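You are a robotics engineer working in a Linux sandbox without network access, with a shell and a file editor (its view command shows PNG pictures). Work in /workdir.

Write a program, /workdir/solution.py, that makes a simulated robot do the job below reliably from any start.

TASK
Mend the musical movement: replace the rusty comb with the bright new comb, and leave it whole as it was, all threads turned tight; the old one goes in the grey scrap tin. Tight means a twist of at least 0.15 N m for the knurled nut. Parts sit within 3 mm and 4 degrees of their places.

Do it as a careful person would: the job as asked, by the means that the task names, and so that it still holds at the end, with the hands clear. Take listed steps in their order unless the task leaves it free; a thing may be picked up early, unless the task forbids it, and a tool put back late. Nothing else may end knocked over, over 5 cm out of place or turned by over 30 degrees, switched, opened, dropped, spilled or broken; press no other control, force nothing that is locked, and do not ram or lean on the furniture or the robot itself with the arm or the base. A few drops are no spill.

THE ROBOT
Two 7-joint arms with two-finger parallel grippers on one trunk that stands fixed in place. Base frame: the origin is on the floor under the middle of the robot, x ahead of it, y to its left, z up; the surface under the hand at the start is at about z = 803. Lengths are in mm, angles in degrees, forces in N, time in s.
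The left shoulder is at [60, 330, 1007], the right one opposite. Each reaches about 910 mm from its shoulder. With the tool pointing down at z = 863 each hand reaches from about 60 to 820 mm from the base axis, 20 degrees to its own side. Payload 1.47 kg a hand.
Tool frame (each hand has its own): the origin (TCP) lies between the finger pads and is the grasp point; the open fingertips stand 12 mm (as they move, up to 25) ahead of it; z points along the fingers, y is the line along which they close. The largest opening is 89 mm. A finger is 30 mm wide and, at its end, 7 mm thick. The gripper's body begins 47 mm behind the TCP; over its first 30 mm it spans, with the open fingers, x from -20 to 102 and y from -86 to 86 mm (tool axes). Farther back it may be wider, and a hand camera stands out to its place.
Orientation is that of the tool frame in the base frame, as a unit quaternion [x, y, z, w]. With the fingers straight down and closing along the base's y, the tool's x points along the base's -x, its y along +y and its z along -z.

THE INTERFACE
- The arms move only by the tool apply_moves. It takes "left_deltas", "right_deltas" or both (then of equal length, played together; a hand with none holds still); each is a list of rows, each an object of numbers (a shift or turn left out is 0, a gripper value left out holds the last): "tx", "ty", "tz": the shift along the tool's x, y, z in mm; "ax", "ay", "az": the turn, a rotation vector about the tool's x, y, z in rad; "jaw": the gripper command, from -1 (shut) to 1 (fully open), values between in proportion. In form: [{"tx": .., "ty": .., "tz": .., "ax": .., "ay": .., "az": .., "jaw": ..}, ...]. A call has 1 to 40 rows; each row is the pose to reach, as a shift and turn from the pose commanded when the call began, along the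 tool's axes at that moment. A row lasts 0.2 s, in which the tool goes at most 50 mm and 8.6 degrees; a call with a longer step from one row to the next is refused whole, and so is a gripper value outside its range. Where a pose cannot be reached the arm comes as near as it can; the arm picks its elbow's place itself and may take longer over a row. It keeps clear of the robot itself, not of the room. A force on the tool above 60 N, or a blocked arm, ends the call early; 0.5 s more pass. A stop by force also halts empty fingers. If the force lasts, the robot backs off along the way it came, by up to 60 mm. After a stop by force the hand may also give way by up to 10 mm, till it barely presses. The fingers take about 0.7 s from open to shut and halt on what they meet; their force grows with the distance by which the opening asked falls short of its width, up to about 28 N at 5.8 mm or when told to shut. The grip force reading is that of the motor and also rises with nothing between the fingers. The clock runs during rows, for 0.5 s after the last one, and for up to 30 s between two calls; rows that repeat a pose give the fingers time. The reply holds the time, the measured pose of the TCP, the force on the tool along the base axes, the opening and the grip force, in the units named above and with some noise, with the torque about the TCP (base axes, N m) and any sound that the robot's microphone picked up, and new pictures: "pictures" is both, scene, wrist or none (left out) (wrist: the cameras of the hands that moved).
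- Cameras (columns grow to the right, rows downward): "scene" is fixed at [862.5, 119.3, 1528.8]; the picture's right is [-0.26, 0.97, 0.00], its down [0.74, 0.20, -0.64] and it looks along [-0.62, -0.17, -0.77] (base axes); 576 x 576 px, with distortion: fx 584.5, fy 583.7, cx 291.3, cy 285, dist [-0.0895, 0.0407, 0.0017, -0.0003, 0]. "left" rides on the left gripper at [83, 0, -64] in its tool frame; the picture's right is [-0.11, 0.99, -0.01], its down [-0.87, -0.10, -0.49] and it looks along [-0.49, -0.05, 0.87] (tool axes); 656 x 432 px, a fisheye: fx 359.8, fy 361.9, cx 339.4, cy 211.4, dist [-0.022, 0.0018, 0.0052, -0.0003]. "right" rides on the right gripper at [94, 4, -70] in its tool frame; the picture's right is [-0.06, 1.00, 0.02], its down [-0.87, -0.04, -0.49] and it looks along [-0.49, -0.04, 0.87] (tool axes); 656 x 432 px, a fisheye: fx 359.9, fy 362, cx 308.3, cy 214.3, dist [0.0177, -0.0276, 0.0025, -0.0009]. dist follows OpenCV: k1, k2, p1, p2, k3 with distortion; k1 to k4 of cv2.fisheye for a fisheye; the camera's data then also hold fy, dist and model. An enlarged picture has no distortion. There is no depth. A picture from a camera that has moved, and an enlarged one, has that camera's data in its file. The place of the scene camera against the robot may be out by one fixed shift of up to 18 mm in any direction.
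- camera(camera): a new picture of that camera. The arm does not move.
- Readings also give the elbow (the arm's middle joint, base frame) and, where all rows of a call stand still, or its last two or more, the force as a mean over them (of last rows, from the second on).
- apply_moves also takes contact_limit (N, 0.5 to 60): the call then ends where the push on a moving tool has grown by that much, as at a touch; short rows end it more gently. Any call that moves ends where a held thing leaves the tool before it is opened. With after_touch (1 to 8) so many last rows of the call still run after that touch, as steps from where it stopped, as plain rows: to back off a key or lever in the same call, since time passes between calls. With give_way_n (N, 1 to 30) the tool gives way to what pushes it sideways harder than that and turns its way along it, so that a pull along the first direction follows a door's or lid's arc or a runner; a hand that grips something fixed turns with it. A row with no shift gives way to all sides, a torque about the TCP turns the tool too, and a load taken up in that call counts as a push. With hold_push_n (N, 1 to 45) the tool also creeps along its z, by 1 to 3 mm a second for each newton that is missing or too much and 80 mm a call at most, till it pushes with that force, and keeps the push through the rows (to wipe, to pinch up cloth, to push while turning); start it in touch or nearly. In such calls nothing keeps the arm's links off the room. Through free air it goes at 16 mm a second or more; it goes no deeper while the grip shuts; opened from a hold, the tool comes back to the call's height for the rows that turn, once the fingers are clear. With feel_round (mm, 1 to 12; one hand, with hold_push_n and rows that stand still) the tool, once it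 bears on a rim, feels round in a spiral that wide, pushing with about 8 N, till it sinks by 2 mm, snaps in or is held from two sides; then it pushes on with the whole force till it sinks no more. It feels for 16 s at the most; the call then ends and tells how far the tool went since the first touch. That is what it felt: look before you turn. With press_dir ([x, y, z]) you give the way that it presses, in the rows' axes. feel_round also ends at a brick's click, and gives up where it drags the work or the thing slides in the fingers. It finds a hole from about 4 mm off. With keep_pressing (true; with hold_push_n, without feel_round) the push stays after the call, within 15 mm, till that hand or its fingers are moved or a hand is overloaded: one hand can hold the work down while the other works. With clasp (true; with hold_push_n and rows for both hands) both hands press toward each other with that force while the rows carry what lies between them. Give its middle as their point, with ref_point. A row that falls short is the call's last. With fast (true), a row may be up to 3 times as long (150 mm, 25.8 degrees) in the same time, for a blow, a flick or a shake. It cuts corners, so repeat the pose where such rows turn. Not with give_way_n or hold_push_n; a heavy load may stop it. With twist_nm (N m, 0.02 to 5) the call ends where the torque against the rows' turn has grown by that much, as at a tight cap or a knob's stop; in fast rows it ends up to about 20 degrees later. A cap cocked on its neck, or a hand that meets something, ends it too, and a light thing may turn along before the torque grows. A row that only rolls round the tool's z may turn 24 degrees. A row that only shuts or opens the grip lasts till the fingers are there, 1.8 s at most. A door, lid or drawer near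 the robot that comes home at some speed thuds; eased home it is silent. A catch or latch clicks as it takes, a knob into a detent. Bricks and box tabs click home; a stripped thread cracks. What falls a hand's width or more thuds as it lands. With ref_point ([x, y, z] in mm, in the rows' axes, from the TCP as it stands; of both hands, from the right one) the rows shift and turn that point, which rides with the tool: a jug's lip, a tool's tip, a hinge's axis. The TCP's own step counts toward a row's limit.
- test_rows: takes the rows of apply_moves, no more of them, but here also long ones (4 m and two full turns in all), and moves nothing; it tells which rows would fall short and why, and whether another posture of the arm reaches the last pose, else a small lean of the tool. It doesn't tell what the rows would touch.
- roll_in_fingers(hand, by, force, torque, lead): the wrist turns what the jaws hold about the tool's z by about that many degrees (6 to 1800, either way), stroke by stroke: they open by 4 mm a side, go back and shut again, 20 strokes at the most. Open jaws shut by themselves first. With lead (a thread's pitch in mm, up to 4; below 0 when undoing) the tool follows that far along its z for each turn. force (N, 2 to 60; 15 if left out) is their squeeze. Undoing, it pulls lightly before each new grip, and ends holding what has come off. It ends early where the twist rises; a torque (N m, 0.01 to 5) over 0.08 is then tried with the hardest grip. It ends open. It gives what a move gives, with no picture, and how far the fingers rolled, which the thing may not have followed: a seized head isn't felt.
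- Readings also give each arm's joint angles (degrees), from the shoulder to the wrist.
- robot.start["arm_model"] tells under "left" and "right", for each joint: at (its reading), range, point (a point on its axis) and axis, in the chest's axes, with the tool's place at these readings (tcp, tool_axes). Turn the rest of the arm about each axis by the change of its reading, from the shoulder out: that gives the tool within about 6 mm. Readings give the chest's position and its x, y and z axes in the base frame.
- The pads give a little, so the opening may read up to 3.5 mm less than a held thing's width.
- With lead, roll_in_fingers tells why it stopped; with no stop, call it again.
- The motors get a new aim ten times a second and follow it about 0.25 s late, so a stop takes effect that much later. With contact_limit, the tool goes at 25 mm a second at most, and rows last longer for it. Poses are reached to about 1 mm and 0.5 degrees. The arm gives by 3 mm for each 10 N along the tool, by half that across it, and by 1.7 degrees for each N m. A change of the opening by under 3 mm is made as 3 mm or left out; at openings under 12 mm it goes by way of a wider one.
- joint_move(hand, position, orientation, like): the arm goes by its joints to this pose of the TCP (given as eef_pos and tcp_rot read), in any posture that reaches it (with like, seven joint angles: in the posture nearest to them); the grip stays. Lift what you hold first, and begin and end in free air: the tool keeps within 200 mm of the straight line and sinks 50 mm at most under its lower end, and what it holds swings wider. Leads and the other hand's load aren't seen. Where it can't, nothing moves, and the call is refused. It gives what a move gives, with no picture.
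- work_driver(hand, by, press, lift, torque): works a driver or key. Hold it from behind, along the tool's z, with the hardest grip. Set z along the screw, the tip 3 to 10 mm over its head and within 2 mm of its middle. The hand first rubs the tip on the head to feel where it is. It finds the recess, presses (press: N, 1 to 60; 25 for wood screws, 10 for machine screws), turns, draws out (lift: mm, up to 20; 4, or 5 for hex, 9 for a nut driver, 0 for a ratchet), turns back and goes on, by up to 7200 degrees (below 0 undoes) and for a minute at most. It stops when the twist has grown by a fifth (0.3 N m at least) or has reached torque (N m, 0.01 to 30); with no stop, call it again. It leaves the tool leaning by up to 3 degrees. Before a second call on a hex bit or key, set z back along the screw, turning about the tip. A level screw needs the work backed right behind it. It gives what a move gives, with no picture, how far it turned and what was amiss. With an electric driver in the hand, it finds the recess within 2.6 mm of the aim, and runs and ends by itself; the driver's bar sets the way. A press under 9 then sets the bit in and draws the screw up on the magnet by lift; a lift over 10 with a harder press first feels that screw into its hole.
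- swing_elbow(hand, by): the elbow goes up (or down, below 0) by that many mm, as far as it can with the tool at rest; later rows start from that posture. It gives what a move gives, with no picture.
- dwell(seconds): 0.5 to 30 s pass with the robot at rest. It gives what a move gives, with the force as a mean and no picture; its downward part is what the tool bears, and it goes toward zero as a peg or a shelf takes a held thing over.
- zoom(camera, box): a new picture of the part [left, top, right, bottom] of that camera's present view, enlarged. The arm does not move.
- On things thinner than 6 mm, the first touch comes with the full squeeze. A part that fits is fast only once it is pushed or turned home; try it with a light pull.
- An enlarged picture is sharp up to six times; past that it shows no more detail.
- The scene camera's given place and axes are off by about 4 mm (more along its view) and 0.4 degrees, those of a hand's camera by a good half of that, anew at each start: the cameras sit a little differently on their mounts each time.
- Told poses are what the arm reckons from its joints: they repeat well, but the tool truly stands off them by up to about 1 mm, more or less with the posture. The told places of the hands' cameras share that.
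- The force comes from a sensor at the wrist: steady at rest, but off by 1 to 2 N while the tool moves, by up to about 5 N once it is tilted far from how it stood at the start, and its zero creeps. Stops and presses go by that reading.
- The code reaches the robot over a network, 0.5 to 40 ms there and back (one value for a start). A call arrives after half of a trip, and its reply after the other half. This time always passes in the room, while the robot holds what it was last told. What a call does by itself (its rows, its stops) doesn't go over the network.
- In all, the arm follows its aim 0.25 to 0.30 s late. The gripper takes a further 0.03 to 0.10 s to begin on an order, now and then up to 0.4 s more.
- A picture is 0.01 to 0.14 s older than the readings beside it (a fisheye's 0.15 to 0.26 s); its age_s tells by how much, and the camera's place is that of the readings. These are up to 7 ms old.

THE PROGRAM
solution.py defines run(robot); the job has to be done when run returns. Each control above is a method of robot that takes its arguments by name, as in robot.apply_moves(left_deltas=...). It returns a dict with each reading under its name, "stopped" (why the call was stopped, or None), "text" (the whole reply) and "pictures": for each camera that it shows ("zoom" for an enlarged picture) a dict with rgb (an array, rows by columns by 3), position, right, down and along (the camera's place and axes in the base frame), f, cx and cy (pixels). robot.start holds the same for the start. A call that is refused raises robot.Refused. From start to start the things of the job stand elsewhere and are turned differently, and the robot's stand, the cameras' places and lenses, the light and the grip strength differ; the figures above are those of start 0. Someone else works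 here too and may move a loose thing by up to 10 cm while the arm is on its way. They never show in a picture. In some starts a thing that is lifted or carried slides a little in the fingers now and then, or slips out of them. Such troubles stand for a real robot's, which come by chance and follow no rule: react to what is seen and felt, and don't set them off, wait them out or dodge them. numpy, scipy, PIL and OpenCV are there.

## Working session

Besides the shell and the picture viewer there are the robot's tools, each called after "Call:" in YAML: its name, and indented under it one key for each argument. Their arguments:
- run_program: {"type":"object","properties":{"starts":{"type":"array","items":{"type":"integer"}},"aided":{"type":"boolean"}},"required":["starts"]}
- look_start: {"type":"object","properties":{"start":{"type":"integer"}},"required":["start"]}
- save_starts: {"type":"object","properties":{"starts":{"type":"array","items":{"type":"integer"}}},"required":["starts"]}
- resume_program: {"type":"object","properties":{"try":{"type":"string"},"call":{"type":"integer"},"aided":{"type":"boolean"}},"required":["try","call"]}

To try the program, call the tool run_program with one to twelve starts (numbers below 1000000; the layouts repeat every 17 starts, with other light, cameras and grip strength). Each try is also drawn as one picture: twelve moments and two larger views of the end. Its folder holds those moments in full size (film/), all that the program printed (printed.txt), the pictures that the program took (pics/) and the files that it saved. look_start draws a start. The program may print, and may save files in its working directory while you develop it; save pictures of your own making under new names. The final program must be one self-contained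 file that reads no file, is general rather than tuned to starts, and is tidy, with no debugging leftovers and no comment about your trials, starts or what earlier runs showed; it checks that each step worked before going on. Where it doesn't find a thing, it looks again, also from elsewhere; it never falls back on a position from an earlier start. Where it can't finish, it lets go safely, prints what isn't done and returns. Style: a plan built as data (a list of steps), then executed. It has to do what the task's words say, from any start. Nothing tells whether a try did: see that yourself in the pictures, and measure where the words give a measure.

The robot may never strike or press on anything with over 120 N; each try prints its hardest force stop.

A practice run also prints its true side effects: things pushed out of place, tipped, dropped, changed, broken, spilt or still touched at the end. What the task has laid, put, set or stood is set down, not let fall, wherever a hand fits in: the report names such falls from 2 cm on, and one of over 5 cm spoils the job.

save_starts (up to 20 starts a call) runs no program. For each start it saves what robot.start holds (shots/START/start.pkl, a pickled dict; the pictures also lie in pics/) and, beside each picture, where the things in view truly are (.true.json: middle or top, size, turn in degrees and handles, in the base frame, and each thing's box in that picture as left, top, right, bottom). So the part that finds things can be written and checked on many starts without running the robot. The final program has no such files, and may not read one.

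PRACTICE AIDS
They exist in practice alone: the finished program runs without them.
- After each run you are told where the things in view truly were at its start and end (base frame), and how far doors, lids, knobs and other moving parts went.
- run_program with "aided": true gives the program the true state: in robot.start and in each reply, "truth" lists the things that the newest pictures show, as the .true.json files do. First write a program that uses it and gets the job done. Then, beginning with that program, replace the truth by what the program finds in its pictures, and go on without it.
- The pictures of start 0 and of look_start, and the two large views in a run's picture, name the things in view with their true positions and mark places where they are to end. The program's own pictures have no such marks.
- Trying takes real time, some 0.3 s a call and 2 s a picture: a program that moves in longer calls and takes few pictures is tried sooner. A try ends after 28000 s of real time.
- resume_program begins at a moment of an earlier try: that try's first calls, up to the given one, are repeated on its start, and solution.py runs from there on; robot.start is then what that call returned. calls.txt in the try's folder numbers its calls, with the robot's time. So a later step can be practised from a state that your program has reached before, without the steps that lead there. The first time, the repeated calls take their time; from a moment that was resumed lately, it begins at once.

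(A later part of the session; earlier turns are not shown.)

```bash
cd /workdir; cat dev/head.py dev/parts/10* dev/parts/30* dev/parts/35*
```

```text
from dataclasses import dataclass

import cv2
import numpy as np
from scipy import ndimage
from scipy.spatial.transform import Rotation

# ---------------------------------------------------------------- geometry

UP = np.array([0.0, 0.0, 1.0])


class Trouble(Exception):
    """A step did not work out."""


def first(entry):
    return entry[0]


def wrap(angle):
    return (angle + 180.0) % 360.0 - 180.0


def heading(v):
    return np.degrees(np.arctan2(v[1], v[0]))


def unit(v):
    return v / np.maximum(np.linalg.norm(v, axis=-1, keepdims=True), 1e-9)


def turn(axis, degrees):
    return Rotation.from_euler(axis, degrees, degrees=True).as_matrix()


def grid(*axes):
    """All combinations of the given values, one to a row."""
    return np.stack(np.meshgrid(*axes, indexing="ij"), -1).reshape(-1, len(axes)).astype(float)


class Pose:
    """A frame given by its origin p and its axes R."""

    def __init__(self, p=(0, 0, 0), R=None):
        self.p = np.array(p, float)
        self.R = np.eye(3) if R is None else np.array(R, float)

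    def __matmul__(self, other):
        return Pose(self.p + self.R @ other.p, self.R @ other.R)

    def __call__(self, points):
        return np.asarray(points, float) @ self.R.T + self.p

    def inverse(self):
        return Pose(-self.R.T @ self.p, self.R.T)

    def shifted(self, by):
        return Pose(self.p + by, self.R)

    def at_height(self, z):
        return Pose([self.p[0], self.p[1], z], self.R)

    def angle_to(self, other):
        return np.degrees(Rotation.from_matrix(self.R.T @ other.R).magnitude())

    def distance_to(self, other):
        return np.linalg.norm(self.p - other.p)

    def spin(self):
        """A tool's orientation as a yaw while pointing down, followed by a tilt about a level axis."""
        axis = np.cross(-UP, self.R[:, 2])
        tilt = unit(axis) * np.arcsin(min(1.0, np.linalg.norm(axis)))
        return heading(Rotation.from_rotvec(-tilt).apply(self.R[:, 0])), np.degrees(tilt[:2])

    @property
    def yaw(self):
        return heading(self.R[:, 0])

    @property
    def tilt(self):
        """The angle between the z axis and the vertical, whichever way up."""
        return np.degrees(np.arccos(min(1.0, abs(self.R[2, 2]))))


def nudge(values):
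    """A small shift and turn, the turn as a rotation vector in degrees."""
    return Pose(values[:3], Rotation.from_rotvec(values[3:6], degrees=True).as_matrix())


def level(p, yaw):
    return Pose(p, turn("z", yaw))


def downward(p, yaw, lean=0.0):
    """A tool pose with the camera toward yaw and the fingers leaning that way."""
    return Pose(p, turn("z", yaw) @ turn("x", 180) @ turn("y", lean))


# ----------------------------------------------------------------- pictures

class View:
    """A picture with the place and the lens of its camera."""

    def __init__(self, picture, shift=(0, 0, 0), hand=()):
        self.picture, self.rgb, self.hand = picture, picture["rgb"], list(hand)
        axes = np.transpose([picture[k] for k in ("right", "down", "along")])
        self.pose = Pose(np.add(picture["position"], shift), Rotation.from_matrix(axes).as_matrix())
        self.size = np.array(self.rgb.shape[1::-1])
        self.shade = cv2.GaussianBlur(self.rgb.astype(np.float32), (0, 0), 0.8) / float(np.median(self.rgb) + 5)

    def project(self, points):
        """The pixels of these points, and which of them lie in the picture."""
        lens = self.picture
        local = self.pose.inverse()(points)
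        flat = local[..., :2] / np.maximum(local[..., 2:], 1e-3)
        r = np.linalg.norm(flat, axis=-1, keepdims=True) + 1e-9
        inside, k = local[..., 2] > 5, lens.get("dist")
        if lens.get("model") == "fisheye":
            t = np.arctan(r)
            flat = flat * t / r * np.polyval([*k[3::-1], 1], t * t)
            inside &= t[..., 0] < 1.0
        elif k is not None:
            x, y, s = flat[..., :1], flat[..., 1:], r * r
            skew = np.concatenate([2 * k[2] * x * y + k[3] * (s + 2 * x * x),
                                   2 * k[3] * x * y + k[2] * (s + 2 * y * y)], -1)
            flat = flat * np.polyval([k[4], k[1], k[0], 1], s) + skew
            inside &= r[..., 0] < 1.0
        pixels = flat * [lens["f"], lens.get("fy", lens["f"])] + [lens["cx"], lens["cy"]]
        return np.clip(pixels, -1e4, 1e4), inside & np.all((pixels >= 2) & (pixels <= self.size - 3), -1)

    def sees(self, points, solids=()):
        """Which points lie in the picture, hidden neither by the hand nor by these boxes."""
        seen = self.project(points)[1]
        for frame, box in [*self.hand, *solids]:
            eye = frame.inverse()(self.pose.p)
            ray = frame.inverse()(points) - eye + 1e-9
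            a, b = (box[0] - eye) / ray, (box[1] - eye) / ray
            enters, leaves = np.minimum(a, b).max(-1), np.maximum(a, b).min(-1)
            seen &= ~((enters < leaves) & (enters > 0) & ((1 - enters) * np.linalg.norm(ray, axis=-1) > 2.5))
        return seen

    def pixel_size(self, point):
        return np.linalg.norm(point - self.pose.p) / self.picture["f"]

    def colours(self, points, blur=0.0):
        """The colours at a table of points, as shares of the picture's brightness."""
        image = cv2.GaussianBlur(self.shade, (0, 0), blur) if blur > 0.5 else self.shade
        pixels = self.project(points)[0].astype(np.float32)
        return cv2.remap(image, pixels, None, cv2.INTER_LINEAR, borderMode=cv2.BORDER_REPLICATE)

    def edges_near(self, edges, reach):
        """For each piece of edge: the spot of the picture's edge beside it, its normal and its clearness."""
        ends = self.project(edges)[0]
        normal = unit(ends[:, 1] - ends[:, 0])[:, ::-1] * [1, -1]
        steps = np.arange(-np.ceil(reach) - 1.5, np.ceil(reach) + 1.6, 0.5)
        profile = 0
        for share in (-0.7, 0, 0.7):
            middle = ends.mean(1) + share * (ends[:, 1] - ends[:, 0])
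            probes = (middle[:, None] + steps[:, None] * normal[:, None]).astype(np.float32)
            profile = profile + cv2.remap(self.shade, probes, None, cv2.INTER_CUBIC,
                                          borderMode=cv2.BORDER_REPLICATE) / 3
        slope = np.linalg.norm((profile[:, 2:] - profile[:, :-2]) / (profile.mean(1, keepdims=True) + 0.25), axis=-1)
        before, here, after, steps = slope[:, :-2], slope[:, 1:-1], slope[:, 2:], steps[2:-2]
        peaks = here * ((here >= before) & (here > after))
        best = np.arange(len(edges)), np.argmax(np.sqrt(peaks) * np.exp(-0.5 * (steps / reach) ** 2), 1)
        fine = 0.25 * (after[best] - before[best]) / np.maximum(2 * here[best] - before[best] - after[best], 1e-6)
        spots = ends.mean(1) + (steps[best[1]] + np.clip(fine, -0.5, 0.5))[:, None] * normal
        return spots, normal, peaks[best] ** 2 / (peaks[best] ** 2 + 0.05 ** 2)


def fit_edges(sights, spread, reaches=(1.6, 1.0, 0.6, 0.6)):
    """Finds the values with which a model's edges lie on those of the pictures.

    sights(values) lists a view, edges and the boxes that may hide them; spread tells how
    far from zero each value may well be. Gives the values and the share of edges that fit.
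    """
    spread = np.array(spread, float)
    values = np.zeros(len(spread))
    for reach in reaches:
        targets = []
        for index, (view, edges, solids) in enumerate(sights(values * spread)):
            seen = view.sees(edges.mean(1), solids)
            if seen.sum() >= 0.2 * len(edges):
                size = view.pixel_size(edges.mean((0, 1)))
                targets.append((index, seen, max(0.7, 0.25 / size),
                                *view.edges_near(edges[seen], max(reach / size, 2 * reach, 1.5))))
        if not targets:
            return values * spread, 0.0

        def misses(trial):
            now = sights(trial * spread)
            return np.concatenate([np.sum((now[i][0].project(now[i][1][seen].mean(1))[0] - spots) * normal, 1) / slack
                                   for i, seen, slack, spots, normal, _ in targets])

        clear, miss = np.concatenate([t[-1] for t in targets]), misses(values)
        slopes = np.transpose([(misses(values + 0.02 * d) - miss) / 0.02 for d in np.eye(len(values))])
        change = np.zeros(len(values))
        for width in (6, 3, 2, 1, 1):
            weighted = slopes.T * clear / (1 + ((miss + slopes @ change) / (1.5 * width)) ** 2) ** 2
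            change = -np.linalg.solve(weighted @ slopes + 4 * np.eye(len(values)), weighted @ miss + 4 * values)
        values = values + change
    return values * spread, float(np.mean(clear * np.exp(-0.25 * misses(values) ** 2)))


def match_edges(view, edges, guess, radius, yaws, cell, count=1):
    """The best shifts and turns, in the plane of the guess, for edges that lie in level layers."""
    steps = int(radius / cell) + 1
    margin = int(np.linalg.norm(edges[..., :2], axis=-1).max() / cell) + 2
    axis = np.arange(-steps - margin, steps + margin + 1) * cell
    heights, layer_of = np.unique(edges[:, 0, 2].round(2), return_inverse=True)
    ways, layers = np.arange(16) * 2 * np.pi / 16, []
    for z in heights:
        points = guess(grid(axis, axis, [z])).reshape(len(axis), len(axis), 3)
        flat = np.log(view.colours(points, 0.5 * cell / view.pixel_size(guess.p)) + 0.25)
        gx, gy = (cv2.Sobel(flat, -1, *order) / 8 for order in ((0, 1), (1, 0)))
        weight = (view.sees(points) / ((gx * gx + gy * gy).sum(-1) + 0.06 ** 2)).astype(np.float32)
        c, s = (cv2.GaussianBlur(g.sum(-1) * weight, (0, 0), 0.7) for g in (gy * gy - gx * gx, -2 * gx * gy))
        layers.append([c * float(np.cos(way)) + s * float(np.sin(way)) for way in ways])
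    side = 2 * steps + 1
    best, best_yaw = np.full((side, side), -np.inf), np.zeros((side, side))
    for yaw in yaws:
        turned = edges @ turn("z", yaw).T
        cells = np.round(turned.mean(1)[:, :2] / cell).astype(int) + margin
        bins = np.round(heading((turned[:, 1] - turned[:, 0]).T) / 180 * len(ways)).astype(int) % len(ways)
        total = np.zeros((side, side), np.float32)
        for (i, j), layer, way in zip(cells, layer_of, bins):
            total += layers[layer][way][i:i + side, j:j + side]
        best_yaw[total > best] = yaw
        best = np.maximum(best, total)
    tops = sorted(np.argwhere(best == ndimage.maximum_filter(best, 5)).tolist(), key=lambda ij: -best[tuple(ij)])
    return [(best[i, j] / len(edges), guess @ level([(i - steps) * cell, (j - steps) * cell, 0], best_yaw[i, j]))
            for i, j in tops[:count]]


def segment(a, b, pitch=3.0):
    """Short pieces of edge from a to b."""
    a, b = np.array(a, float), np.array(b, float)
    count = max(1, round(np.linalg.norm(b - a) / pitch))
    middles = a + (b - a) * (np.arange(count)[:, None] + 0.5) / count
    return np.stack([middles - 0.25 * unit(b - a), middles + 0.25 * unit(b - a)], 1)


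def rectangle(x0, x1, y0, y1, z, pitch=3.0, corner=0.0):
    return np.concatenate([segment([x0 + corner, y, z], [x1 - corner, y, z], pitch) for y in (y0, y1)]
                          + [segment([x, y0 + corner, z], [x, y1 - corner, z], pitch * 0.6) for x in (x0, x1)])


def circle(x, y, z, radius, count):
    angles = np.arange(count)[:, None] * 2 * np.pi / count + np.array([-0.25, 0.25]) / radius
    return np.stack([x + radius * np.cos(angles), y + radius * np.sin(angles), z + 0 * angles], -1)


def box(x0, x1, y0, y1, z0, z1):
    return np.sort([[x0, y0, z0], [x1, y1, z1]], 0).astype(float)


def lattice(limits, pitch):
    """Points that fill a box."""
    return grid(*(np.linspace(a, b, int(np.ceil((b - a) / pitch)) + 1) for a, b in limits.T))


# --------------------------------------------------------------------- arms

FULL_OPENING = 89.0
WRIST_BEHIND, WRIST_ASIDE = 247.0, 76.0     # from the TCP to the middle of the wrist
EASY_STRETCH, FULL_STRETCH = 630.0, 640.0   # from the shoulder to the middle of the wrist
FULL_ROLL = 160.0
WIDEST_ZOOM = 216                           # pixels to each side
ROW_KEYS = ("tx", "ty", "tz", "ax", "ay", "az")
FINGER_EDGES = np.concatenate([edge * [1, side, 1] for side in (-1, 1) for edge in (
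    segment([14.6, 52.6, 9.6], [14.6, 52.6, -2.4], 0.7), segment([14.6, 47.5, 11.2], [14.6, 50.5, 11.2], 0.5),
    segment([9.6, 44.4, 10.3], [-10.4, 44.4, 10.3], 1), segment([-14.0, 44.4, 5.6], [-14.0, 44.4, -14.4], 1.5))])


def hand_boxes(opening):
    """The room that fingers, camera and wrist take, in the tool frame."""
    pad, tip = opening / 2, tips_ahead(opening)
    return [box(-x, x, side * (pad + inner), side * (pad + outer), back, tip - front) for side in (-1, 1)
            for x, inner, outer, back, front in ((15, 0, 8, tip - 38, 0), (10, 0, 15, tip - 45, 15),
                                                 (16, -3, 26, -60, 36), (18, -8, 42, -77, 52))
            ] + [box(-22, 24, -60, 60, -80, -44), box(-62, 45, -64, 64, -250, -77), box(58, 118, -32, 32, -130, -44)]


def tips_ahead(opening):
    """How far the fingertips stand ahead of the TCP."""
    return np.interp(opening, [0, 15, 22, 32, 50, 70, 89], [23.1, 23.6, 23.6, 23.2, 21.4, 17.8, 12.0])


class Arm:
    """One arm with its camera, moved by poses in the base frame."""

    def __init__(self, robot, side):
        self.robot, self.side = robot, side
        self.shoulder = np.add(robot.start["chest position"], robot.start["arm_model"][side]["point"][0])
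        self.outward = np.sign(self.shoulder[1])
        self.note(robot.start)
        self.aim, self.held, self.resting = self.pose, None, False
        self.lens = View(robot.start["pictures"][side])
        self.lens.pose = self.pose.inverse() @ self.lens.pose
        self.lens_error, self.idle_twist = np.zeros(3), 0.0

    def note(self, reply):
        self.reply = reply
        self.pose = Pose(self.reading("eef_pos"), Rotation.from_quat(self.reading("tcp_rot")).as_matrix())
        self.opening = self.reading("opening")

    def reading(self, name):
        return self.reply[f"{self.side}_{name}"]

    def bearing(self, p):
        return heading(np.subtract(p[:2], self.shoulder[:2]))

    def stretch(self, pose):
        """The least distance from shoulder to wrist that this tool pose needs."""
        axis = pose.R[:, 2]
        to_wrist = pose.p - WRIST_BEHIND * axis - self.shoulder
        return np.hypot(to_wrist @ axis, np.linalg.norm(np.cross(to_wrist, axis), axis=-1) - WRIST_ASIDE)

    def drawn_in(self, pose, limit=EASY_STRETCH):
        """The pose, shifted level toward the shoulder until it is within reach."""
        inward = unit((self.shoulder - pose.p) * [1, 1, 0])
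        for _ in range(8):
            pose = pose.shifted(inward * max(0.0, self.stretch(pose) - limit))
        return pose

    def coordinates(self, pose):
        """Position, roll of the wrist from the middle of its range, and tilt of a tool pose."""
        yaw, tilt = pose.spin()
        return np.r_[pose.p, wrap(yaw - self.bearing(pose.p)), tilt]

    def pose_at(self, c):
        tilt = Rotation.from_rotvec([c[4], c[5], 0], degrees=True).as_matrix()
        return Pose(c[:3], tilt @ downward(c[:3], c[3] + self.bearing(c)).R)

    def roll(self, pose):
        return self.coordinates(pose)[3]

    def line(self, start, goal, step):
        """Poses, one to a row, on a way that keeps the wrist within its range."""
        a, b = self.coordinates(start), self.coordinates(goal)
        poses = [self.pose_at(a + (b - a) * t) for t in np.linspace(0, 1, 7)]
        fastest = 6 * max(u.angle_to(v) for u, v in zip(poses, poses[1:]))
        count = int(np.ceil(max(start.distance_to(goal) / step, fastest / 7.5, 1)))
        return [self.pose_at(a + (b - a) * k / count) for k in range(1, count + 1)]

    def screwing(self, degrees, pace, pitch):
        """Poses that roll the tool, counterclockwise from above, and follow a thread."""
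        angles = np.linspace(0, degrees, int(np.ceil(max(abs(degrees) / pace, 1))) + 1)[1:]
        return [self.aim @ level([0, 0, -pitch * angle / 360], -angle) for angle in angles]

    def camera_over(self, point):
        """The tool pose in which the camera looks down from a point."""
        tool = downward([0, 0, 0], self.bearing(point), 30)
        return tool.shifted(point - tool(self.lens.pose.p))

    def play(self, poses, opening=None, **options):
        """Runs through the poses; tells why the move was stopped, or None."""
        for begin in range(0, len(poses), 40):
            chunk, rows, turned = poses[begin:begin + 40], [], np.zeros(3)
            for pose in chunk:
                step = self.aim.inverse() @ pose
                short = Rotation.from_matrix(step.R).as_rotvec()
                turned = short - 2 * np.pi * unit(short) if np.linalg.norm(short - turned) > np.pi else short
                rows.append(dict(zip(ROW_KEYS, np.round(np.r_[step.p, turned], 5).tolist())))
            if opening is not None:
                rows[0]["jaw"] = float(np.clip(2 * opening / FULL_OPENING - 1, -1, 1))
            self.note(self.robot.apply_moves(**{f"{self.side}_deltas": rows}, **options))
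            stopped, goal = self.reply["stopped"], chunk[-1]
            if not stopped and (self.pose.distance_to(goal) > 8 or self.pose.angle_to(goal) > 4):
                stopped = "the arm fell short"
            unturned = self.aim.angle_to(goal) < 0.05 and self.pose.angle_to(goal) < 0.8
            self.aim = Pose(self.pose.p, goal.R if unturned else self.pose.R) if stopped else goal
            self.check_grip()
            if stopped:
                return stopped
        return None

    def check_grip(self):
        if self.held and self.opening < 0.5 * self.held.width:
            raise Trouble(f"the {self.held.name} slipped out of the fingers")

    def follow(self, poses, **options):
        stopped = self.play(poses, **options)
        if stopped:
            raise Trouble(f"the {self.side} arm was stopped: {stopped}")

    def move(self, goal, step=35.0, **options):
        self.follow(self.line(self.aim, goal, step) + [goal] * 2, **options)

    def feel(self, shift, limit, step=2.0):
        """Shifts the tool until it meets something; tells whether it did."""
        return bool(self.play(self.line(self.aim, self.aim.shifted(shift), step), contact_limit=limit))

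    def bear_on(self, depth, limit=3):
        """Goes down until it meets something and rests lightly on that; tells whether it did."""
        met = self.feel(-UP * depth, limit)
        if met:
            self.follow([self.aim.shifted(-UP * 2)] * 2)
        return met

    def set_jaws(self, opening):
        self.play([self.aim], opening)

    def settle(self, goal, tolerance=0.45):
        """Trims the pose until the fingertips stand where they should."""
        if self.pose.angle_to(goal) > 0.8:
            self.aim = self.pose
            self.move(goal)
        tips = [0, 0, 20]
        for _ in range(6):
            error = goal(tips) - self.pose(tips)
            size = np.linalg.norm(error * [1, 1, 0.4])
            if size < tolerance:
                break
            self.follow([self.aim.shifted(error * (1 - 0.25 / size))] * 2)
        self.aim = Pose(goal.p, self.aim.R)

    def view_of(self, picture):
        hand = [(self.pose, limits + [[-1], [1]]) for limits in hand_boxes(self.opening)]
        return View(picture, self.pose.R @ self.lens_error, hand)

    def look(self, points=None):
        """A picture of the hand's camera, enlarged around these points."""
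        if points is None:
            return self.view_of(self.robot.camera(camera=self.side)["pictures"][self.side])
        pixels = self.lens.project(self.pose.inverse()(points))[0]
        middle = np.clip(self.lens.project(self.pose.inverse()(points.mean(0)))[0], WIDEST_ZOOM, self.lens.size - WIDEST_ZOOM)
        low = np.clip(pixels.min(0) - 8, middle - WIDEST_ZOOM, middle + WIDEST_ZOOM - 110)
        high = np.clip(pixels.max(0) + 8, low + 110, middle + WIDEST_ZOOM)
        frame = np.r_[low, high].round().astype(int).tolist()
        return self.view_of(self.robot.zoom(camera=self.side, box=frame)["pictures"]["zoom"])

    def calibrate(self, views, poses):
        """Finds where the camera truly sits from where it sees the open fingers."""
        whole, trials = [View(view.picture) for view in views], []
        for guess in grid([-2, 2], [0], [-4, 0, 4]):
            shift, share = fit_edges(lambda d: [(v, pose(FINGER_EDGES - guess - d), ()) for v, pose in zip(whole, poses)],
                                     [3, 3, 3], (4, 2.5, 1.5, 0.8, 0.6))
            trials.append((share, guess + shift))
        share, self.lens_error = max(trials, key=first)
        if share < 0.55:
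            raise Trouble(f"the {self.side} camera does not show its fingers clearly")
        return [View(view.picture, pose.R @ self.lens_error, view.hand) for view, pose in zip(views, poses)]
```

```bash
cd /workdir; cat dev/parts/40* dev/parts/50* dev/parts/60* 
```

```text
# ------------------------------------------------------------------- things
# Each shape has its origin in its underside and its length along x. The parts of the
# movement share one scale, which is measured at the start.

STUD_X, STUD_Y, STUD_TOP = 26.65, -23.8, 68.0
COMB_SEAT, COMB_HEIGHT, BAR_HEIGHT, NUT_HEIGHT, COVER_SEAT = 39.0, 11.3, 7.6, 13.3, 21.8
BAR_SEAT, NUT_SEAT = COMB_SEAT + COMB_HEIGHT, COMB_SEAT + COMB_HEIGHT + BAR_HEIGHT
STEEL, BRASS, RUST = (-0.33, 1.0), (-9.0, -0.3), (-2.0, -0.1)     # ranges of log(blue / red)


@dataclass(eq=False)
class Shape:
    edges: np.ndarray       # what it is recognised by
    boxes: list             # the room that it takes
    paint: tuple            # points on it and the hue that they have
    period: float           # it looks the same when turned by this much
    grip: tuple = ()        # height of the fingertips, width between the pads, opening to come with
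    clear: bool = False     # whether the first box can be seen through


def holes(z, radius):
    return np.concatenate([circle(x, 0, z, radius, 14) for x in (-STUD_X, STUD_X)])


def comb_shape(hue):
    teeth = [segment([-39, 30.5, 3.5], [39, 30.5, 3.5])]
    teeth += [segment([x, 16, 3.5], [x, 29, 3.5], 2) for x in (-40.5, 40.5)]
    return Shape(np.concatenate([rectangle(-41.65, 41.65, -10.35, 10.35, COMB_HEIGHT, 3, 1),
                                 holes(COMB_HEIGHT, 3.0), *teeth]),
                 [box(-41.7, 41.7, -10.4, 10.4, 0, COMB_HEIGHT), box(-40.5, 40.5, 10, 30.5, 0, 3.5)],
                 (grid([-38, -18, -6, 6, 18, 38], [-4, 4], [COMB_HEIGHT]), hue), 360, (4.2, 20.7, 32))


NUT = Shape(np.concatenate([circle(0, 0, NUT_HEIGHT, 11.2, 36), circle(0, 0, NUT_HEIGHT, 2.63, 18)]),
            [box(-10, 10, -10, 10, 0, NUT_HEIGHT)], (grid([-5, 5], [-5, 5], [NUT_HEIGHT]), BRASS), 0, (3.0, 22.5, 34))
BAR = Shape(np.concatenate([rectangle(-37.9, 37.9, -7.6, 7.6, BAR_HEIGHT, 3, 1), holes(BAR_HEIGHT, 3.0)]),
            [box(-38, 38, -7.6, 7.6, 0, BAR_HEIGHT)],
            (grid([-12, 0, 12], [-3, 3], [BAR_HEIGHT]), BRASS), 180, (1.0, 15.2, 27))
COVER = Shape(np.concatenate([rectangle(-79.5 - w, 79.5 + w, -46.5 - w, 46.5 + w, z, 10, 4)
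                              for w in (-0.7, 0.7) for z in (1.7, 60.0)] + [circle(0, 0, 75.0, 9.9, 24)]),
              [box(-80, 80, -47, 47, 0, 61), box(-9, 9, -9, 9, 61, 76)],
              (grid([-4, 4], [-4, 4], [76]), BRASS), 180, (64.0, 18.6, 38), clear=True)
MOVEMENT = Shape(np.concatenate([rectangle(-75.8, 75.8, -42.6, 42.6, 25.3, 4, 2),
                                 rectangle(-92.9, 92.9, -58.7, 58.7, 20.0, 8, 5)]),
                 [box(-93, 93, -59, 59, 0, 20), box(-76, 76, -43, 43, 20, 25.3), box(-38, 38, -32, -16, 25, COMB_SEAT),
                  box(-52, 52, 6, 29, 25, 54), box(-70, -52, 3, 32, 25, 57), box(60, 70, 16, 30, 25, 55),
                  *(box(x - 2, x + 2, STUD_Y - 2, STUD_Y + 2, COMB_SEAT, STUD_TOP) for x in (-STUD_X, STUD_X))],
                 (grid([-66, 66], [-34, -20, -6], [25.3]), BRASS), 360)
TIN = Shape(rectangle(-66.5, 66.5, -48.3, 48.3, 20, 4, 8), [box(-68, 68, -50, 50, 0, 21)],
            (grid([-52, 0, 52], [-36, 36], [12]), STEEL), 180)


class Thing:
    """A thing on the table, on its seat in the movement or in a hand."""

    def __init__(self, name, shape, seat=None):
        self.name, self.shape, self.seat_point = name, shape, seat
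        self.scale, self.seeming_scale, self.carrier, self.local = np.ones(3), 1.0, None, None

    @property
    def pose(self):
        return self.carrier.pose @ self.local if self.carrier else self.local

    @property
    def seat(self):
        return Pose(np.multiply(self.seat_point, self.scale))

    @property
    def edges(self):
        return self.shape.edges * self.scale * self.seeming_scale

    @property
    def width(self):
        return self.shape.grip[1] * self.scale[1]

    @property
    def limits(self):
        corners = np.concatenate(self.shape.boxes) * self.scale
        return np.array([corners.min(0), corners.max(0)])

    def rest_at(self, pose, carrier=None):
        self.carrier, self.local = carrier, carrier.pose.inverse() @ pose if carrier else pose

    def solids(self, pose=None, opaque=False):
        return [(pose or self.pose, b * self.scale) for b in self.shape.boxes[int(opaque and self.shape.clear):]]

    def corners(self, pose=None):
        return np.concatenate([frame(grid(*b.T)) for frame, b in self.solids(pose)])

    def surroundings(self, margin):
        return self.pose(grid(*(self.limits + np.outer([-margin, margin], [1, 1, 0])).T))

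    def hue(self, view, pose):
        points = pose(self.shape.paint[0] * self.scale)
        colours = view.colours(points[None])[0][view.sees(points)] + 0.02
        return np.median(np.log(colours[:, 2] / colours[:, 0])) if len(colours) else np.nan

    def has_its_hue(self, view, pose):
        low, high = self.shape.paint[1]
        return low < self.hue(view, pose) < high


# -------------------------------------------------------------------- table

def disc(radius):
    return np.hypot(*np.ogrid[-radius:radius + 1, -radius:radius + 1]) <= radius + 0.3


def middle_value(layers):
    """The median over layers that have gaps; infinite where fewer than two tell."""
    count = np.isfinite(layers).sum(0)
    middle = np.take_along_axis(np.sort(layers, 0), count[None] // 2, 0)[0]
    return np.where(count >= 2, middle, np.inf)


def outside(points, frame, limits):
    """How far points lie outside a level box, as seen from above."""
    local = frame.inverse()(points)[..., :2]
    return np.linalg.norm(local - np.clip(local, limits[0, :2], limits[1, :2]), axis=-1)


class Table:
    """A map of the table top: where it is bare, and how tall the strange things on it may be."""

    CELL, CORNER, CELLS = 3.0, np.array([120.0, -720.0]), (330, 480)
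    SLIM, BULKY = 40.0, 128.0

    def __init__(self, views, z, things):
        self.z = z
        axes = [self.CORNER[k] + self.CELL * np.arange(self.CELLS[k]) for k in (0, 1)]
        self.points = grid(*axes, [z]).reshape(*self.CELLS, 3)
        gap = np.min([outside(self.points, *solid) for thing in things for solid in thing.solids()[:2]], 0)
        strangeness = middle_value([self.strangeness(view, (gap > 15) & (gap < 40)) for view in views])
        plain = ndimage.binary_opening(strangeness < 1, disc(2))
        labels = ndimage.label(plain)[0]
        sizes = np.bincount(labels.ravel())
        joined = plain & np.isin(labels, labels[gap < 22]) & (sizes[labels] > 150)
        self.inland = self.distance_from_rim(joined | (gap == 0))
        known = np.isfinite(strangeness) & (self.inland > 9)
        doubtful = known & ~plain & (gap > 20)
        strange = ndimage.binary_dilation(doubtful & (strangeness > 1.7), iterations=12, mask=doubtful)
        self.bare = known & ~strange & (ndimage.binary_dilation(joined, disc(4)) | (gap <= 20))
        bulky = ndimage.distance_transform_edt(strange) * self.CELL > 27
        self.heights = np.maximum(self.SLIM * strange, self.BULKY * ndimage.binary_dilation(bulky, disc(7), 2))

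    def strangeness(self, view, border):
        """How unlike the bare top each cell looks in one view; 1 is the limit."""
        seen = ndimage.binary_erosion(view.sees(self.points[::3, ::3])).repeat(3, 0).repeat(3, 1)
        if (seen & border).sum() < 300:
            return np.full(self.CELLS, np.nan)
        colours = np.log(view.colours(self.points, 1.0) + 0.1)
        colours -= np.median(colours[seen & border], 0)
        light = colours.mean(-1)
        hue = np.linalg.norm(colours - light[..., None], axis=-1)
        slope = np.linalg.norm(np.dstack([cv2.Sobel(colours, -1, *order) / 8 for order in ((0, 1), (1, 0))]), axis=-1)
        return np.where(seen, np.max([hue / 0.17, abs(light - 0.1) / 0.6, slope / 0.085], 0), np.nan)

    def distance_from_rim(self, top):
        """The table ends where its known top has a long straight border."""
        hull = cv2.approxPolyDP(cv2.convexHull(self.points[top][:, :2].astype(np.float32)), 8, True)[:, 0]
        beside, middle = ndimage.binary_dilation(top, disc(4)), self.points[top].mean(0)[:2]
        inland = np.full(self.CELLS, 1000.0)
        for a, b in zip(hull, np.roll(hull, 1, 0)):
            if np.linalg.norm(b - a) > 100 and self.at(beside, np.linspace(a, b, 40)).mean() > 0.55:
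                normal = unit(b - a)[::-1] * [1, -1]
                inland = np.minimum(inland, (self.points[..., :2] - a) @ normal * np.sign((middle - a) @ normal))
        return inland

    def at(self, layer, points):
        cells = np.clip(np.round((points[..., :2] - self.CORNER) / self.CELL), 0, np.subtract(self.CELLS, 1)).astype(int)
        return layer[cells[..., 0], cells[..., 1]]

    def relief(self, things, margin):
        """The height of all that stands on the table, each thing widened by the margin."""
        relief = (self.z + self.heights).astype(np.float32)
        for frame, limits in (solid for thing in things for solid in thing.solids()):
            corners = frame(grid(*(limits + np.outer([-margin, margin], [1, 1, 0])).T))
            outline = cv2.convexHull(np.round((corners[:, 1::-1] - self.CORNER[::-1]) / self.CELL).astype(np.int32))
            relief = np.maximum(relief, cv2.fillConvexPoly(np.zeros_like(relief), outline, corners[:, 2].max()))
        return relief

    def clearance(self, relief, points):
        return np.min(points[:, 2] - self.at(relief, points))

    def shun(self, point):
        self.bare &= np.linalg.norm((self.points - point)[..., :2], axis=-1) > 30


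# ---------------------------------------------------------- what lies where

ROUGH_TABLE_HEIGHT = 803.0
GOOD_FIT = 0.5
# How far a guess may be off: x, y, z, three turns, size and width.
LYING = (2, 2, 0, 0, 0, 2, 0.003, 0)
SEATED = (0.3, 0.3, 0.3, 0.1, 0.1, 0.3, 0.002, 0)
THREADED = (0.2, 0.2, 2, 0.1, 0.1, 0, 0, 0)
FAST_IN_HAND, SLID_IN_HAND = (2, 0.6, 0, 0, 0, 1, 0, 0), (2, 0.6, 1.5, 0, 3, 1, 0, 0)
UNMEASURED = (3, 3, 0, 0, 0, 2, 0.02, 0)
TIN_UNMEASURED = (5, 5, 8, 0, 0, 3, 0.03, 0.03)


class Bench:
    """The things of the job, kept up to date from pictures."""

    def __init__(self):
        self.movement, self.tin = Thing("movement", MOVEMENT), Thing("scrap tin", TIN)
        self.parts = {part.name: part for part in (
            Thing("cover", COVER, (0, 0, COVER_SEAT)),
            Thing("first nut", NUT, (STUD_X, STUD_Y, NUT_SEAT)),
            Thing("second nut", NUT, (-STUD_X, STUD_Y, NUT_SEAT)),
            Thing("clamp bar", BAR, (0, STUD_Y, BAR_SEAT)),
            Thing("rusty comb", comb_shape(RUST), (0, STUD_Y, COMB_SEAT)),
            Thing("new comb", comb_shape(STEEL), (0, STUD_Y, COMB_SEAT)))}
        for part in self.parts.values():
            if part.name != "new comb":
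                part.carrier, part.local = self.movement, part.seat
        self.table = None

    @property
    def things(self):
        return [t for t in (self.movement, self.tin, *self.parts.values())
                if t.local and (t.carrier is not self.movement or self.movement.local)]

    def carried_by(self, thing):
        return [part for part in self.parts.values() if part.carrier is thing]

    def relief(self, margin, without=None):
        return self.table.relief([t for t in self.things if t is not without and not isinstance(t.carrier, Arm)], margin)

    def lay_table_at(self, z):
        self.table.z = z
        for thing in self.things:
            if not thing.carrier:
                thing.rest_at(thing.pose.at_height(z))

    def resize(self, scale):
        self.movement.scale = np.ones(3) * scale
        for part in self.parts.values():
            part.scale = self.movement.scale
            if part.carrier is self.movement:
                part.local = part.seat

    def outline(self, thing):
        """The level edges of a thing, in its frame; the movement is seen together with its parts."""
        parts = self.carried_by(thing) if thing is self.movement else []
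        return np.concatenate([thing.edges] + [part.local(part.edges[::2]) for part in parts])

    def stud_edges(self, eye):
        """The comb's block and the sides of the studs, as seen from a point in the movement's frame."""
        edges = [rectangle(-37.9, 37.9, STUD_Y - 8.1, STUD_Y + 8.1, COMB_SEAT, 4, 1)]
        for x in (-STUD_X, STUD_X):
            foot = np.array([x, STUD_Y, COMB_SEAT + 2])
            side = 2.35 * unit(np.cross(UP, eye - foot))
            if np.linalg.norm((eye - foot)[:2]) > 40:
                edges += [segment(foot + s, foot + s + 24 * UP, 2) for s in (side, -side)]
        return np.concatenate(edges) * self.movement.scale

    def fit(self, views, thing, guess, spread, reaches=(1.6, 1.0, 0.6, 0.6)):
        """How well the thing fits near a guess, with its pose and the change of its size."""
        family = [thing, *self.carried_by(thing)]
        solids = thing.solids(guess, True) + [s for part in family[1:] for s in part.solids(guess @ part.local, True)]
        solids += [s for other in self.things if other not in (*family, self.tin) for s in other.solids(opaque=True)]
        edges = self.outline(thing)
        if thing is self.movement:
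            edges = np.concatenate([edges, self.stud_edges(guess.inverse()(views[0].pose.p))])
        pivot = Pose()
        if isinstance(thing.carrier, Arm):
            pivot = Pose(UP * (thing.shape.grip[0] + 6), guess.R.T @ thing.carrier.pose.R)

        def posed(values):
            return guess @ pivot @ nudge(values) @ pivot.inverse(), 1 + values[6] + values[7] * np.array([0, 1, 0])

        def sights(values):
            pose, growth = posed(values)
            return [(view, pose(edges * growth), solids) for view in views]

        values, share = fit_edges(sights, spread, reaches)
        return (share, *posed(values))

    def candidates(self, view, thing, guess, radius, turns, cell, count):
        """Likely poses of a thing within a radius and a turn of the guess, with their scores."""
        edges = self.outline(thing)
        step = np.degrees(1.6 * cell / np.abs(edges[..., 0]).max())
        turns = min(turns, thing.shape.period / 2)
        yaws = np.linspace(-turns, turns, 2 * int(np.ceil(turns / step)) + 1)
        matches = match_edges(view, edges[::1 + len(edges) // 150], guess, radius, yaws, cell, 4 * count)
        others = [t for t in self.things if t is not thing and not t.carrier and t.shape.period == thing.shape.period]
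        return [(score, pose) for score, pose in matches if thing.has_its_hue(view, pose)
                and all(pose.distance_to(other.pose) > 14 for other in others)][:count]

    def best_fit(self, view, thing, guesses, radius, turns, spread):
        """The share of edges that fit, and the pose, where a thing fits best around some guesses."""
        cell = 2.0 if thing is self.tin else max(0.5 if thing.shape is NUT else 0.8, radius / 120)
        reaches = (3, 2, 1.5) if thing is self.tin else (1.6, 1.0, 0.6, 0.6)
        found = [c for guess in guesses for c in self.candidates(view, thing, guess, radius, turns, cell, 4)]
        fits = [self.fit([view], thing, pose, spread, reaches) for score, pose in sorted(found, key=first)[-4:]
                if score > 0.75 * max(found, key=first)[0]]
        return max(fits, key=first, default=(0, None))[:2]

    def recognise(self, view, thing, guesses=None, radius=12.0, turns=10.0):
        """Looks for a thing in a view; where it is found, its pose is brought up to date."""
        share, pose = self.best_fit(view, thing, guesses or [thing.pose], radius, turns, LYING)
        if share > GOOD_FIT:
            thing.rest_at(pose, thing.carrier)
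        return share > GOOD_FIT

    def gauge(self, view, thing):
        """Takes the pose and the seeming size of a thing just gripped, while its height is still known."""
        share, pose, growth = self.fit([view], thing, thing.pose, UNMEASURED, (2.5, 1.6, 1.0, 0.6, 0.6))
        if share > GOOD_FIT:
            thing.rest_at(pose, thing.carrier)
            thing.seeming_scale *= growth[0]

    def recognise_held(self, view, thing):
        """Finds how a thing sits in the fingers, where it may have slid and swung."""
        fast = self.best_fit(view, thing, [thing.pose], 6, 3, FAST_IN_HAND)
        slid = self.best_fit(view, thing, [thing.pose], 6, 3, SLID_IN_HAND)
        if max(fast[0], slid[0]) < GOOD_FIT + 0.15:
            hinge = thing.carrier.pose @ Pose([0, 0, 18])
            swung = [hinge @ nudge([0, 0, sunk, 0, angle, 0]) @ hinge.inverse() @ thing.pose
                     for sunk, angle in grid([0, 4], range(-36, 37, 6))]
            slid = max(slid, self.best_fit(view, thing, swung, 14, 6, SLID_IN_HAND), key=first)
        share, pose = slid if slid[0] > fast[0] + 0.05 else fast
        if share > GOOD_FIT:
            thing.rest_at(pose, thing.carrier)
        return share > GOOD_FIT

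    def recognise_seated(self, view, part):
        """Whether a part is seen on its seat in the movement."""
        seat = self.movement.pose @ part.seat
        if part.shape is NUT:
            share, pose, _ = max((self.fit([view], part, seat.shifted(UP * z), THREADED) for z in (0, 2, 4, 6)), key=first)
            seat = seat.at_height(pose.p[2])
        else:
            share, pose, _ = self.fit([view], part, seat, LYING if part.shape is COVER else SEATED)
            seat = level([*pose.p[:2], seat.p[2]], pose.yaw) if part.shape is COVER else seat
        there = share > GOOD_FIT and part.has_its_hue(view, pose)
        if there:
            part.rest_at(seat, self.movement)
        return there

    def discover(self, views, thing, z):
        """Takes the likeliest pose of a thing in views from high up; tells whether there is one."""
        cell = float(np.clip(thing.limits[1, 0] / 30, 1.2, 2.5))
        found = [c for view in views for c in self.candidates(view, thing, Pose([*view.pose.p[:2], z]), 230, 180, cell, 2)]
        score, pose = max(found, key=first, default=(0, None))
        if score > 0.25:
            thing.rest_at(pose)
        return score > 0.25

    def triangulate(self, views, thing):
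        """Fits a thing in several views; tells the height at which it lies."""
        spread = TIN_UNMEASURED if thing is self.tin else (*TIN_UNMEASURED[:7], 0)
        _, pose, growth = self.fit(views, thing, thing.pose, spread, (7, 5, 3, 2, 1.5))
        thing.rest_at(pose)
        thing.scale = thing.scale * growth
        return pose.p[2]

    def measure_movement(self, view):
        """Finds the movement's size and pose, either way round, in a close view; tells whether it is there."""
        movement, fits = self.movement, []
        for way in (0, 180):
            guess, trials = movement.pose @ level([0, 0, 0], way), []
            for scale in np.arange(0.92, 1.11, 0.02):
                self.resize(scale)
                trials += [(*c, scale) for c in self.candidates(view, movement, guess, 20, 8, 1.2, 1)]
            _, guess, scale = max(trials, key=first, default=(0, guess, 1.0))
            self.resize(scale)
            share, pose, growth = self.fit([view], movement, guess, UNMEASURED)
            fits.append((share, pose, scale * growth))
        share, pose, scale = max(fits, key=first)
        self.resize(scale if share > GOOD_FIT else 1.0)
        if share > GOOD_FIT:
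            movement.rest_at(pose)
        return share > GOOD_FIT

    # Goals are lists of an orientation, the points where it may be had, and their costs.

    def free_spots(self, thing):
        """Where a thing can stand on the bare table, with room for the fingers."""
        table = self.table
        room = ndimage.distance_transform_edt(self.relief(0, thing) < table.z + 1) * table.CELL
        firm = np.where(table.bare, table.inland, 0)
        away = np.linalg.norm(table.points - self.movement.pose([0, STUD_Y, 0]), axis=-1)
        near = ((room > 15) & (firm > 15) & (away < 380))[::2, ::2]
        points, away = table.points[::2, ::2][near] * [1, 1, 0] + UP * table.z, away[::2, ::2][near]
        sole, span = lattice(thing.limits * [1, 1, 0], 13), thing.shape.grip[2] / 2 + 12
        with_fingers = np.concatenate([sole, lattice(box(-14, 14, -span, span, 0, 0), 13)])
        goals = []
        for yaw in self.movement.pose.yaw + np.arange(0, 360, 12):
            R = turn("z", yaw)
            gap = table.at(room, points[:, None] + with_fingers @ R.T).min(1) - 6 * thing.shape.clear
            rim = table.at(firm, points[:, None] + sole @ R.T).min(1)
            costs = 0.4 * away + 6 * np.maximum(0, 22 - gap) + 6 * np.maximum(0, 40 - rim)
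            good = (gap > 5) & (rim > 10)
            goals.append((R, points[good], costs[good]))
        return goals

    def seats(self, part):
        seat = self.movement.pose @ part.seat
        yaws = range(0, 360, 15) if part.shape is NUT else [0]
        return [(seat.R @ turn("z", yaw), seat.p[None], np.zeros(1)) for yaw in yaws]

    def spots_in_tin(self, comb):
        """Where a comb can be put on the tin's floor: flat or, to reach farther, edge first."""
        goals, inner = [], self.tin.limits[1, :2] - 6
        middles = grid(np.arange(-36, 37, 4), np.arange(-24, 25, 4), [3])
        for yaw, toward, tilt in np.concatenate([grid(range(0, 360, 15), [0], [0]),
                                                 grid(range(0, 360, 15), range(0, 360, 45), [8, 16])]):
            R = turn("z", toward) @ turn("x", tilt) @ turn("z", yaw - toward)
            corners = comb.corners(Pose(R=R))
            low, high = corners.min(0), corners.max(0)
            gap = (inner - np.abs(middles[:, :2]) - (high - low)[:2] / 2).min(1)
            points = self.tin.pose(middles - [*(low + high)[:2] / 2, low[2]])
            goals.append((self.tin.pose.R @ R, points[gap > 7], 8 * (20 - gap[gap > 7]) + 15 * tilt - 10 * low[2]))
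        return goals
```

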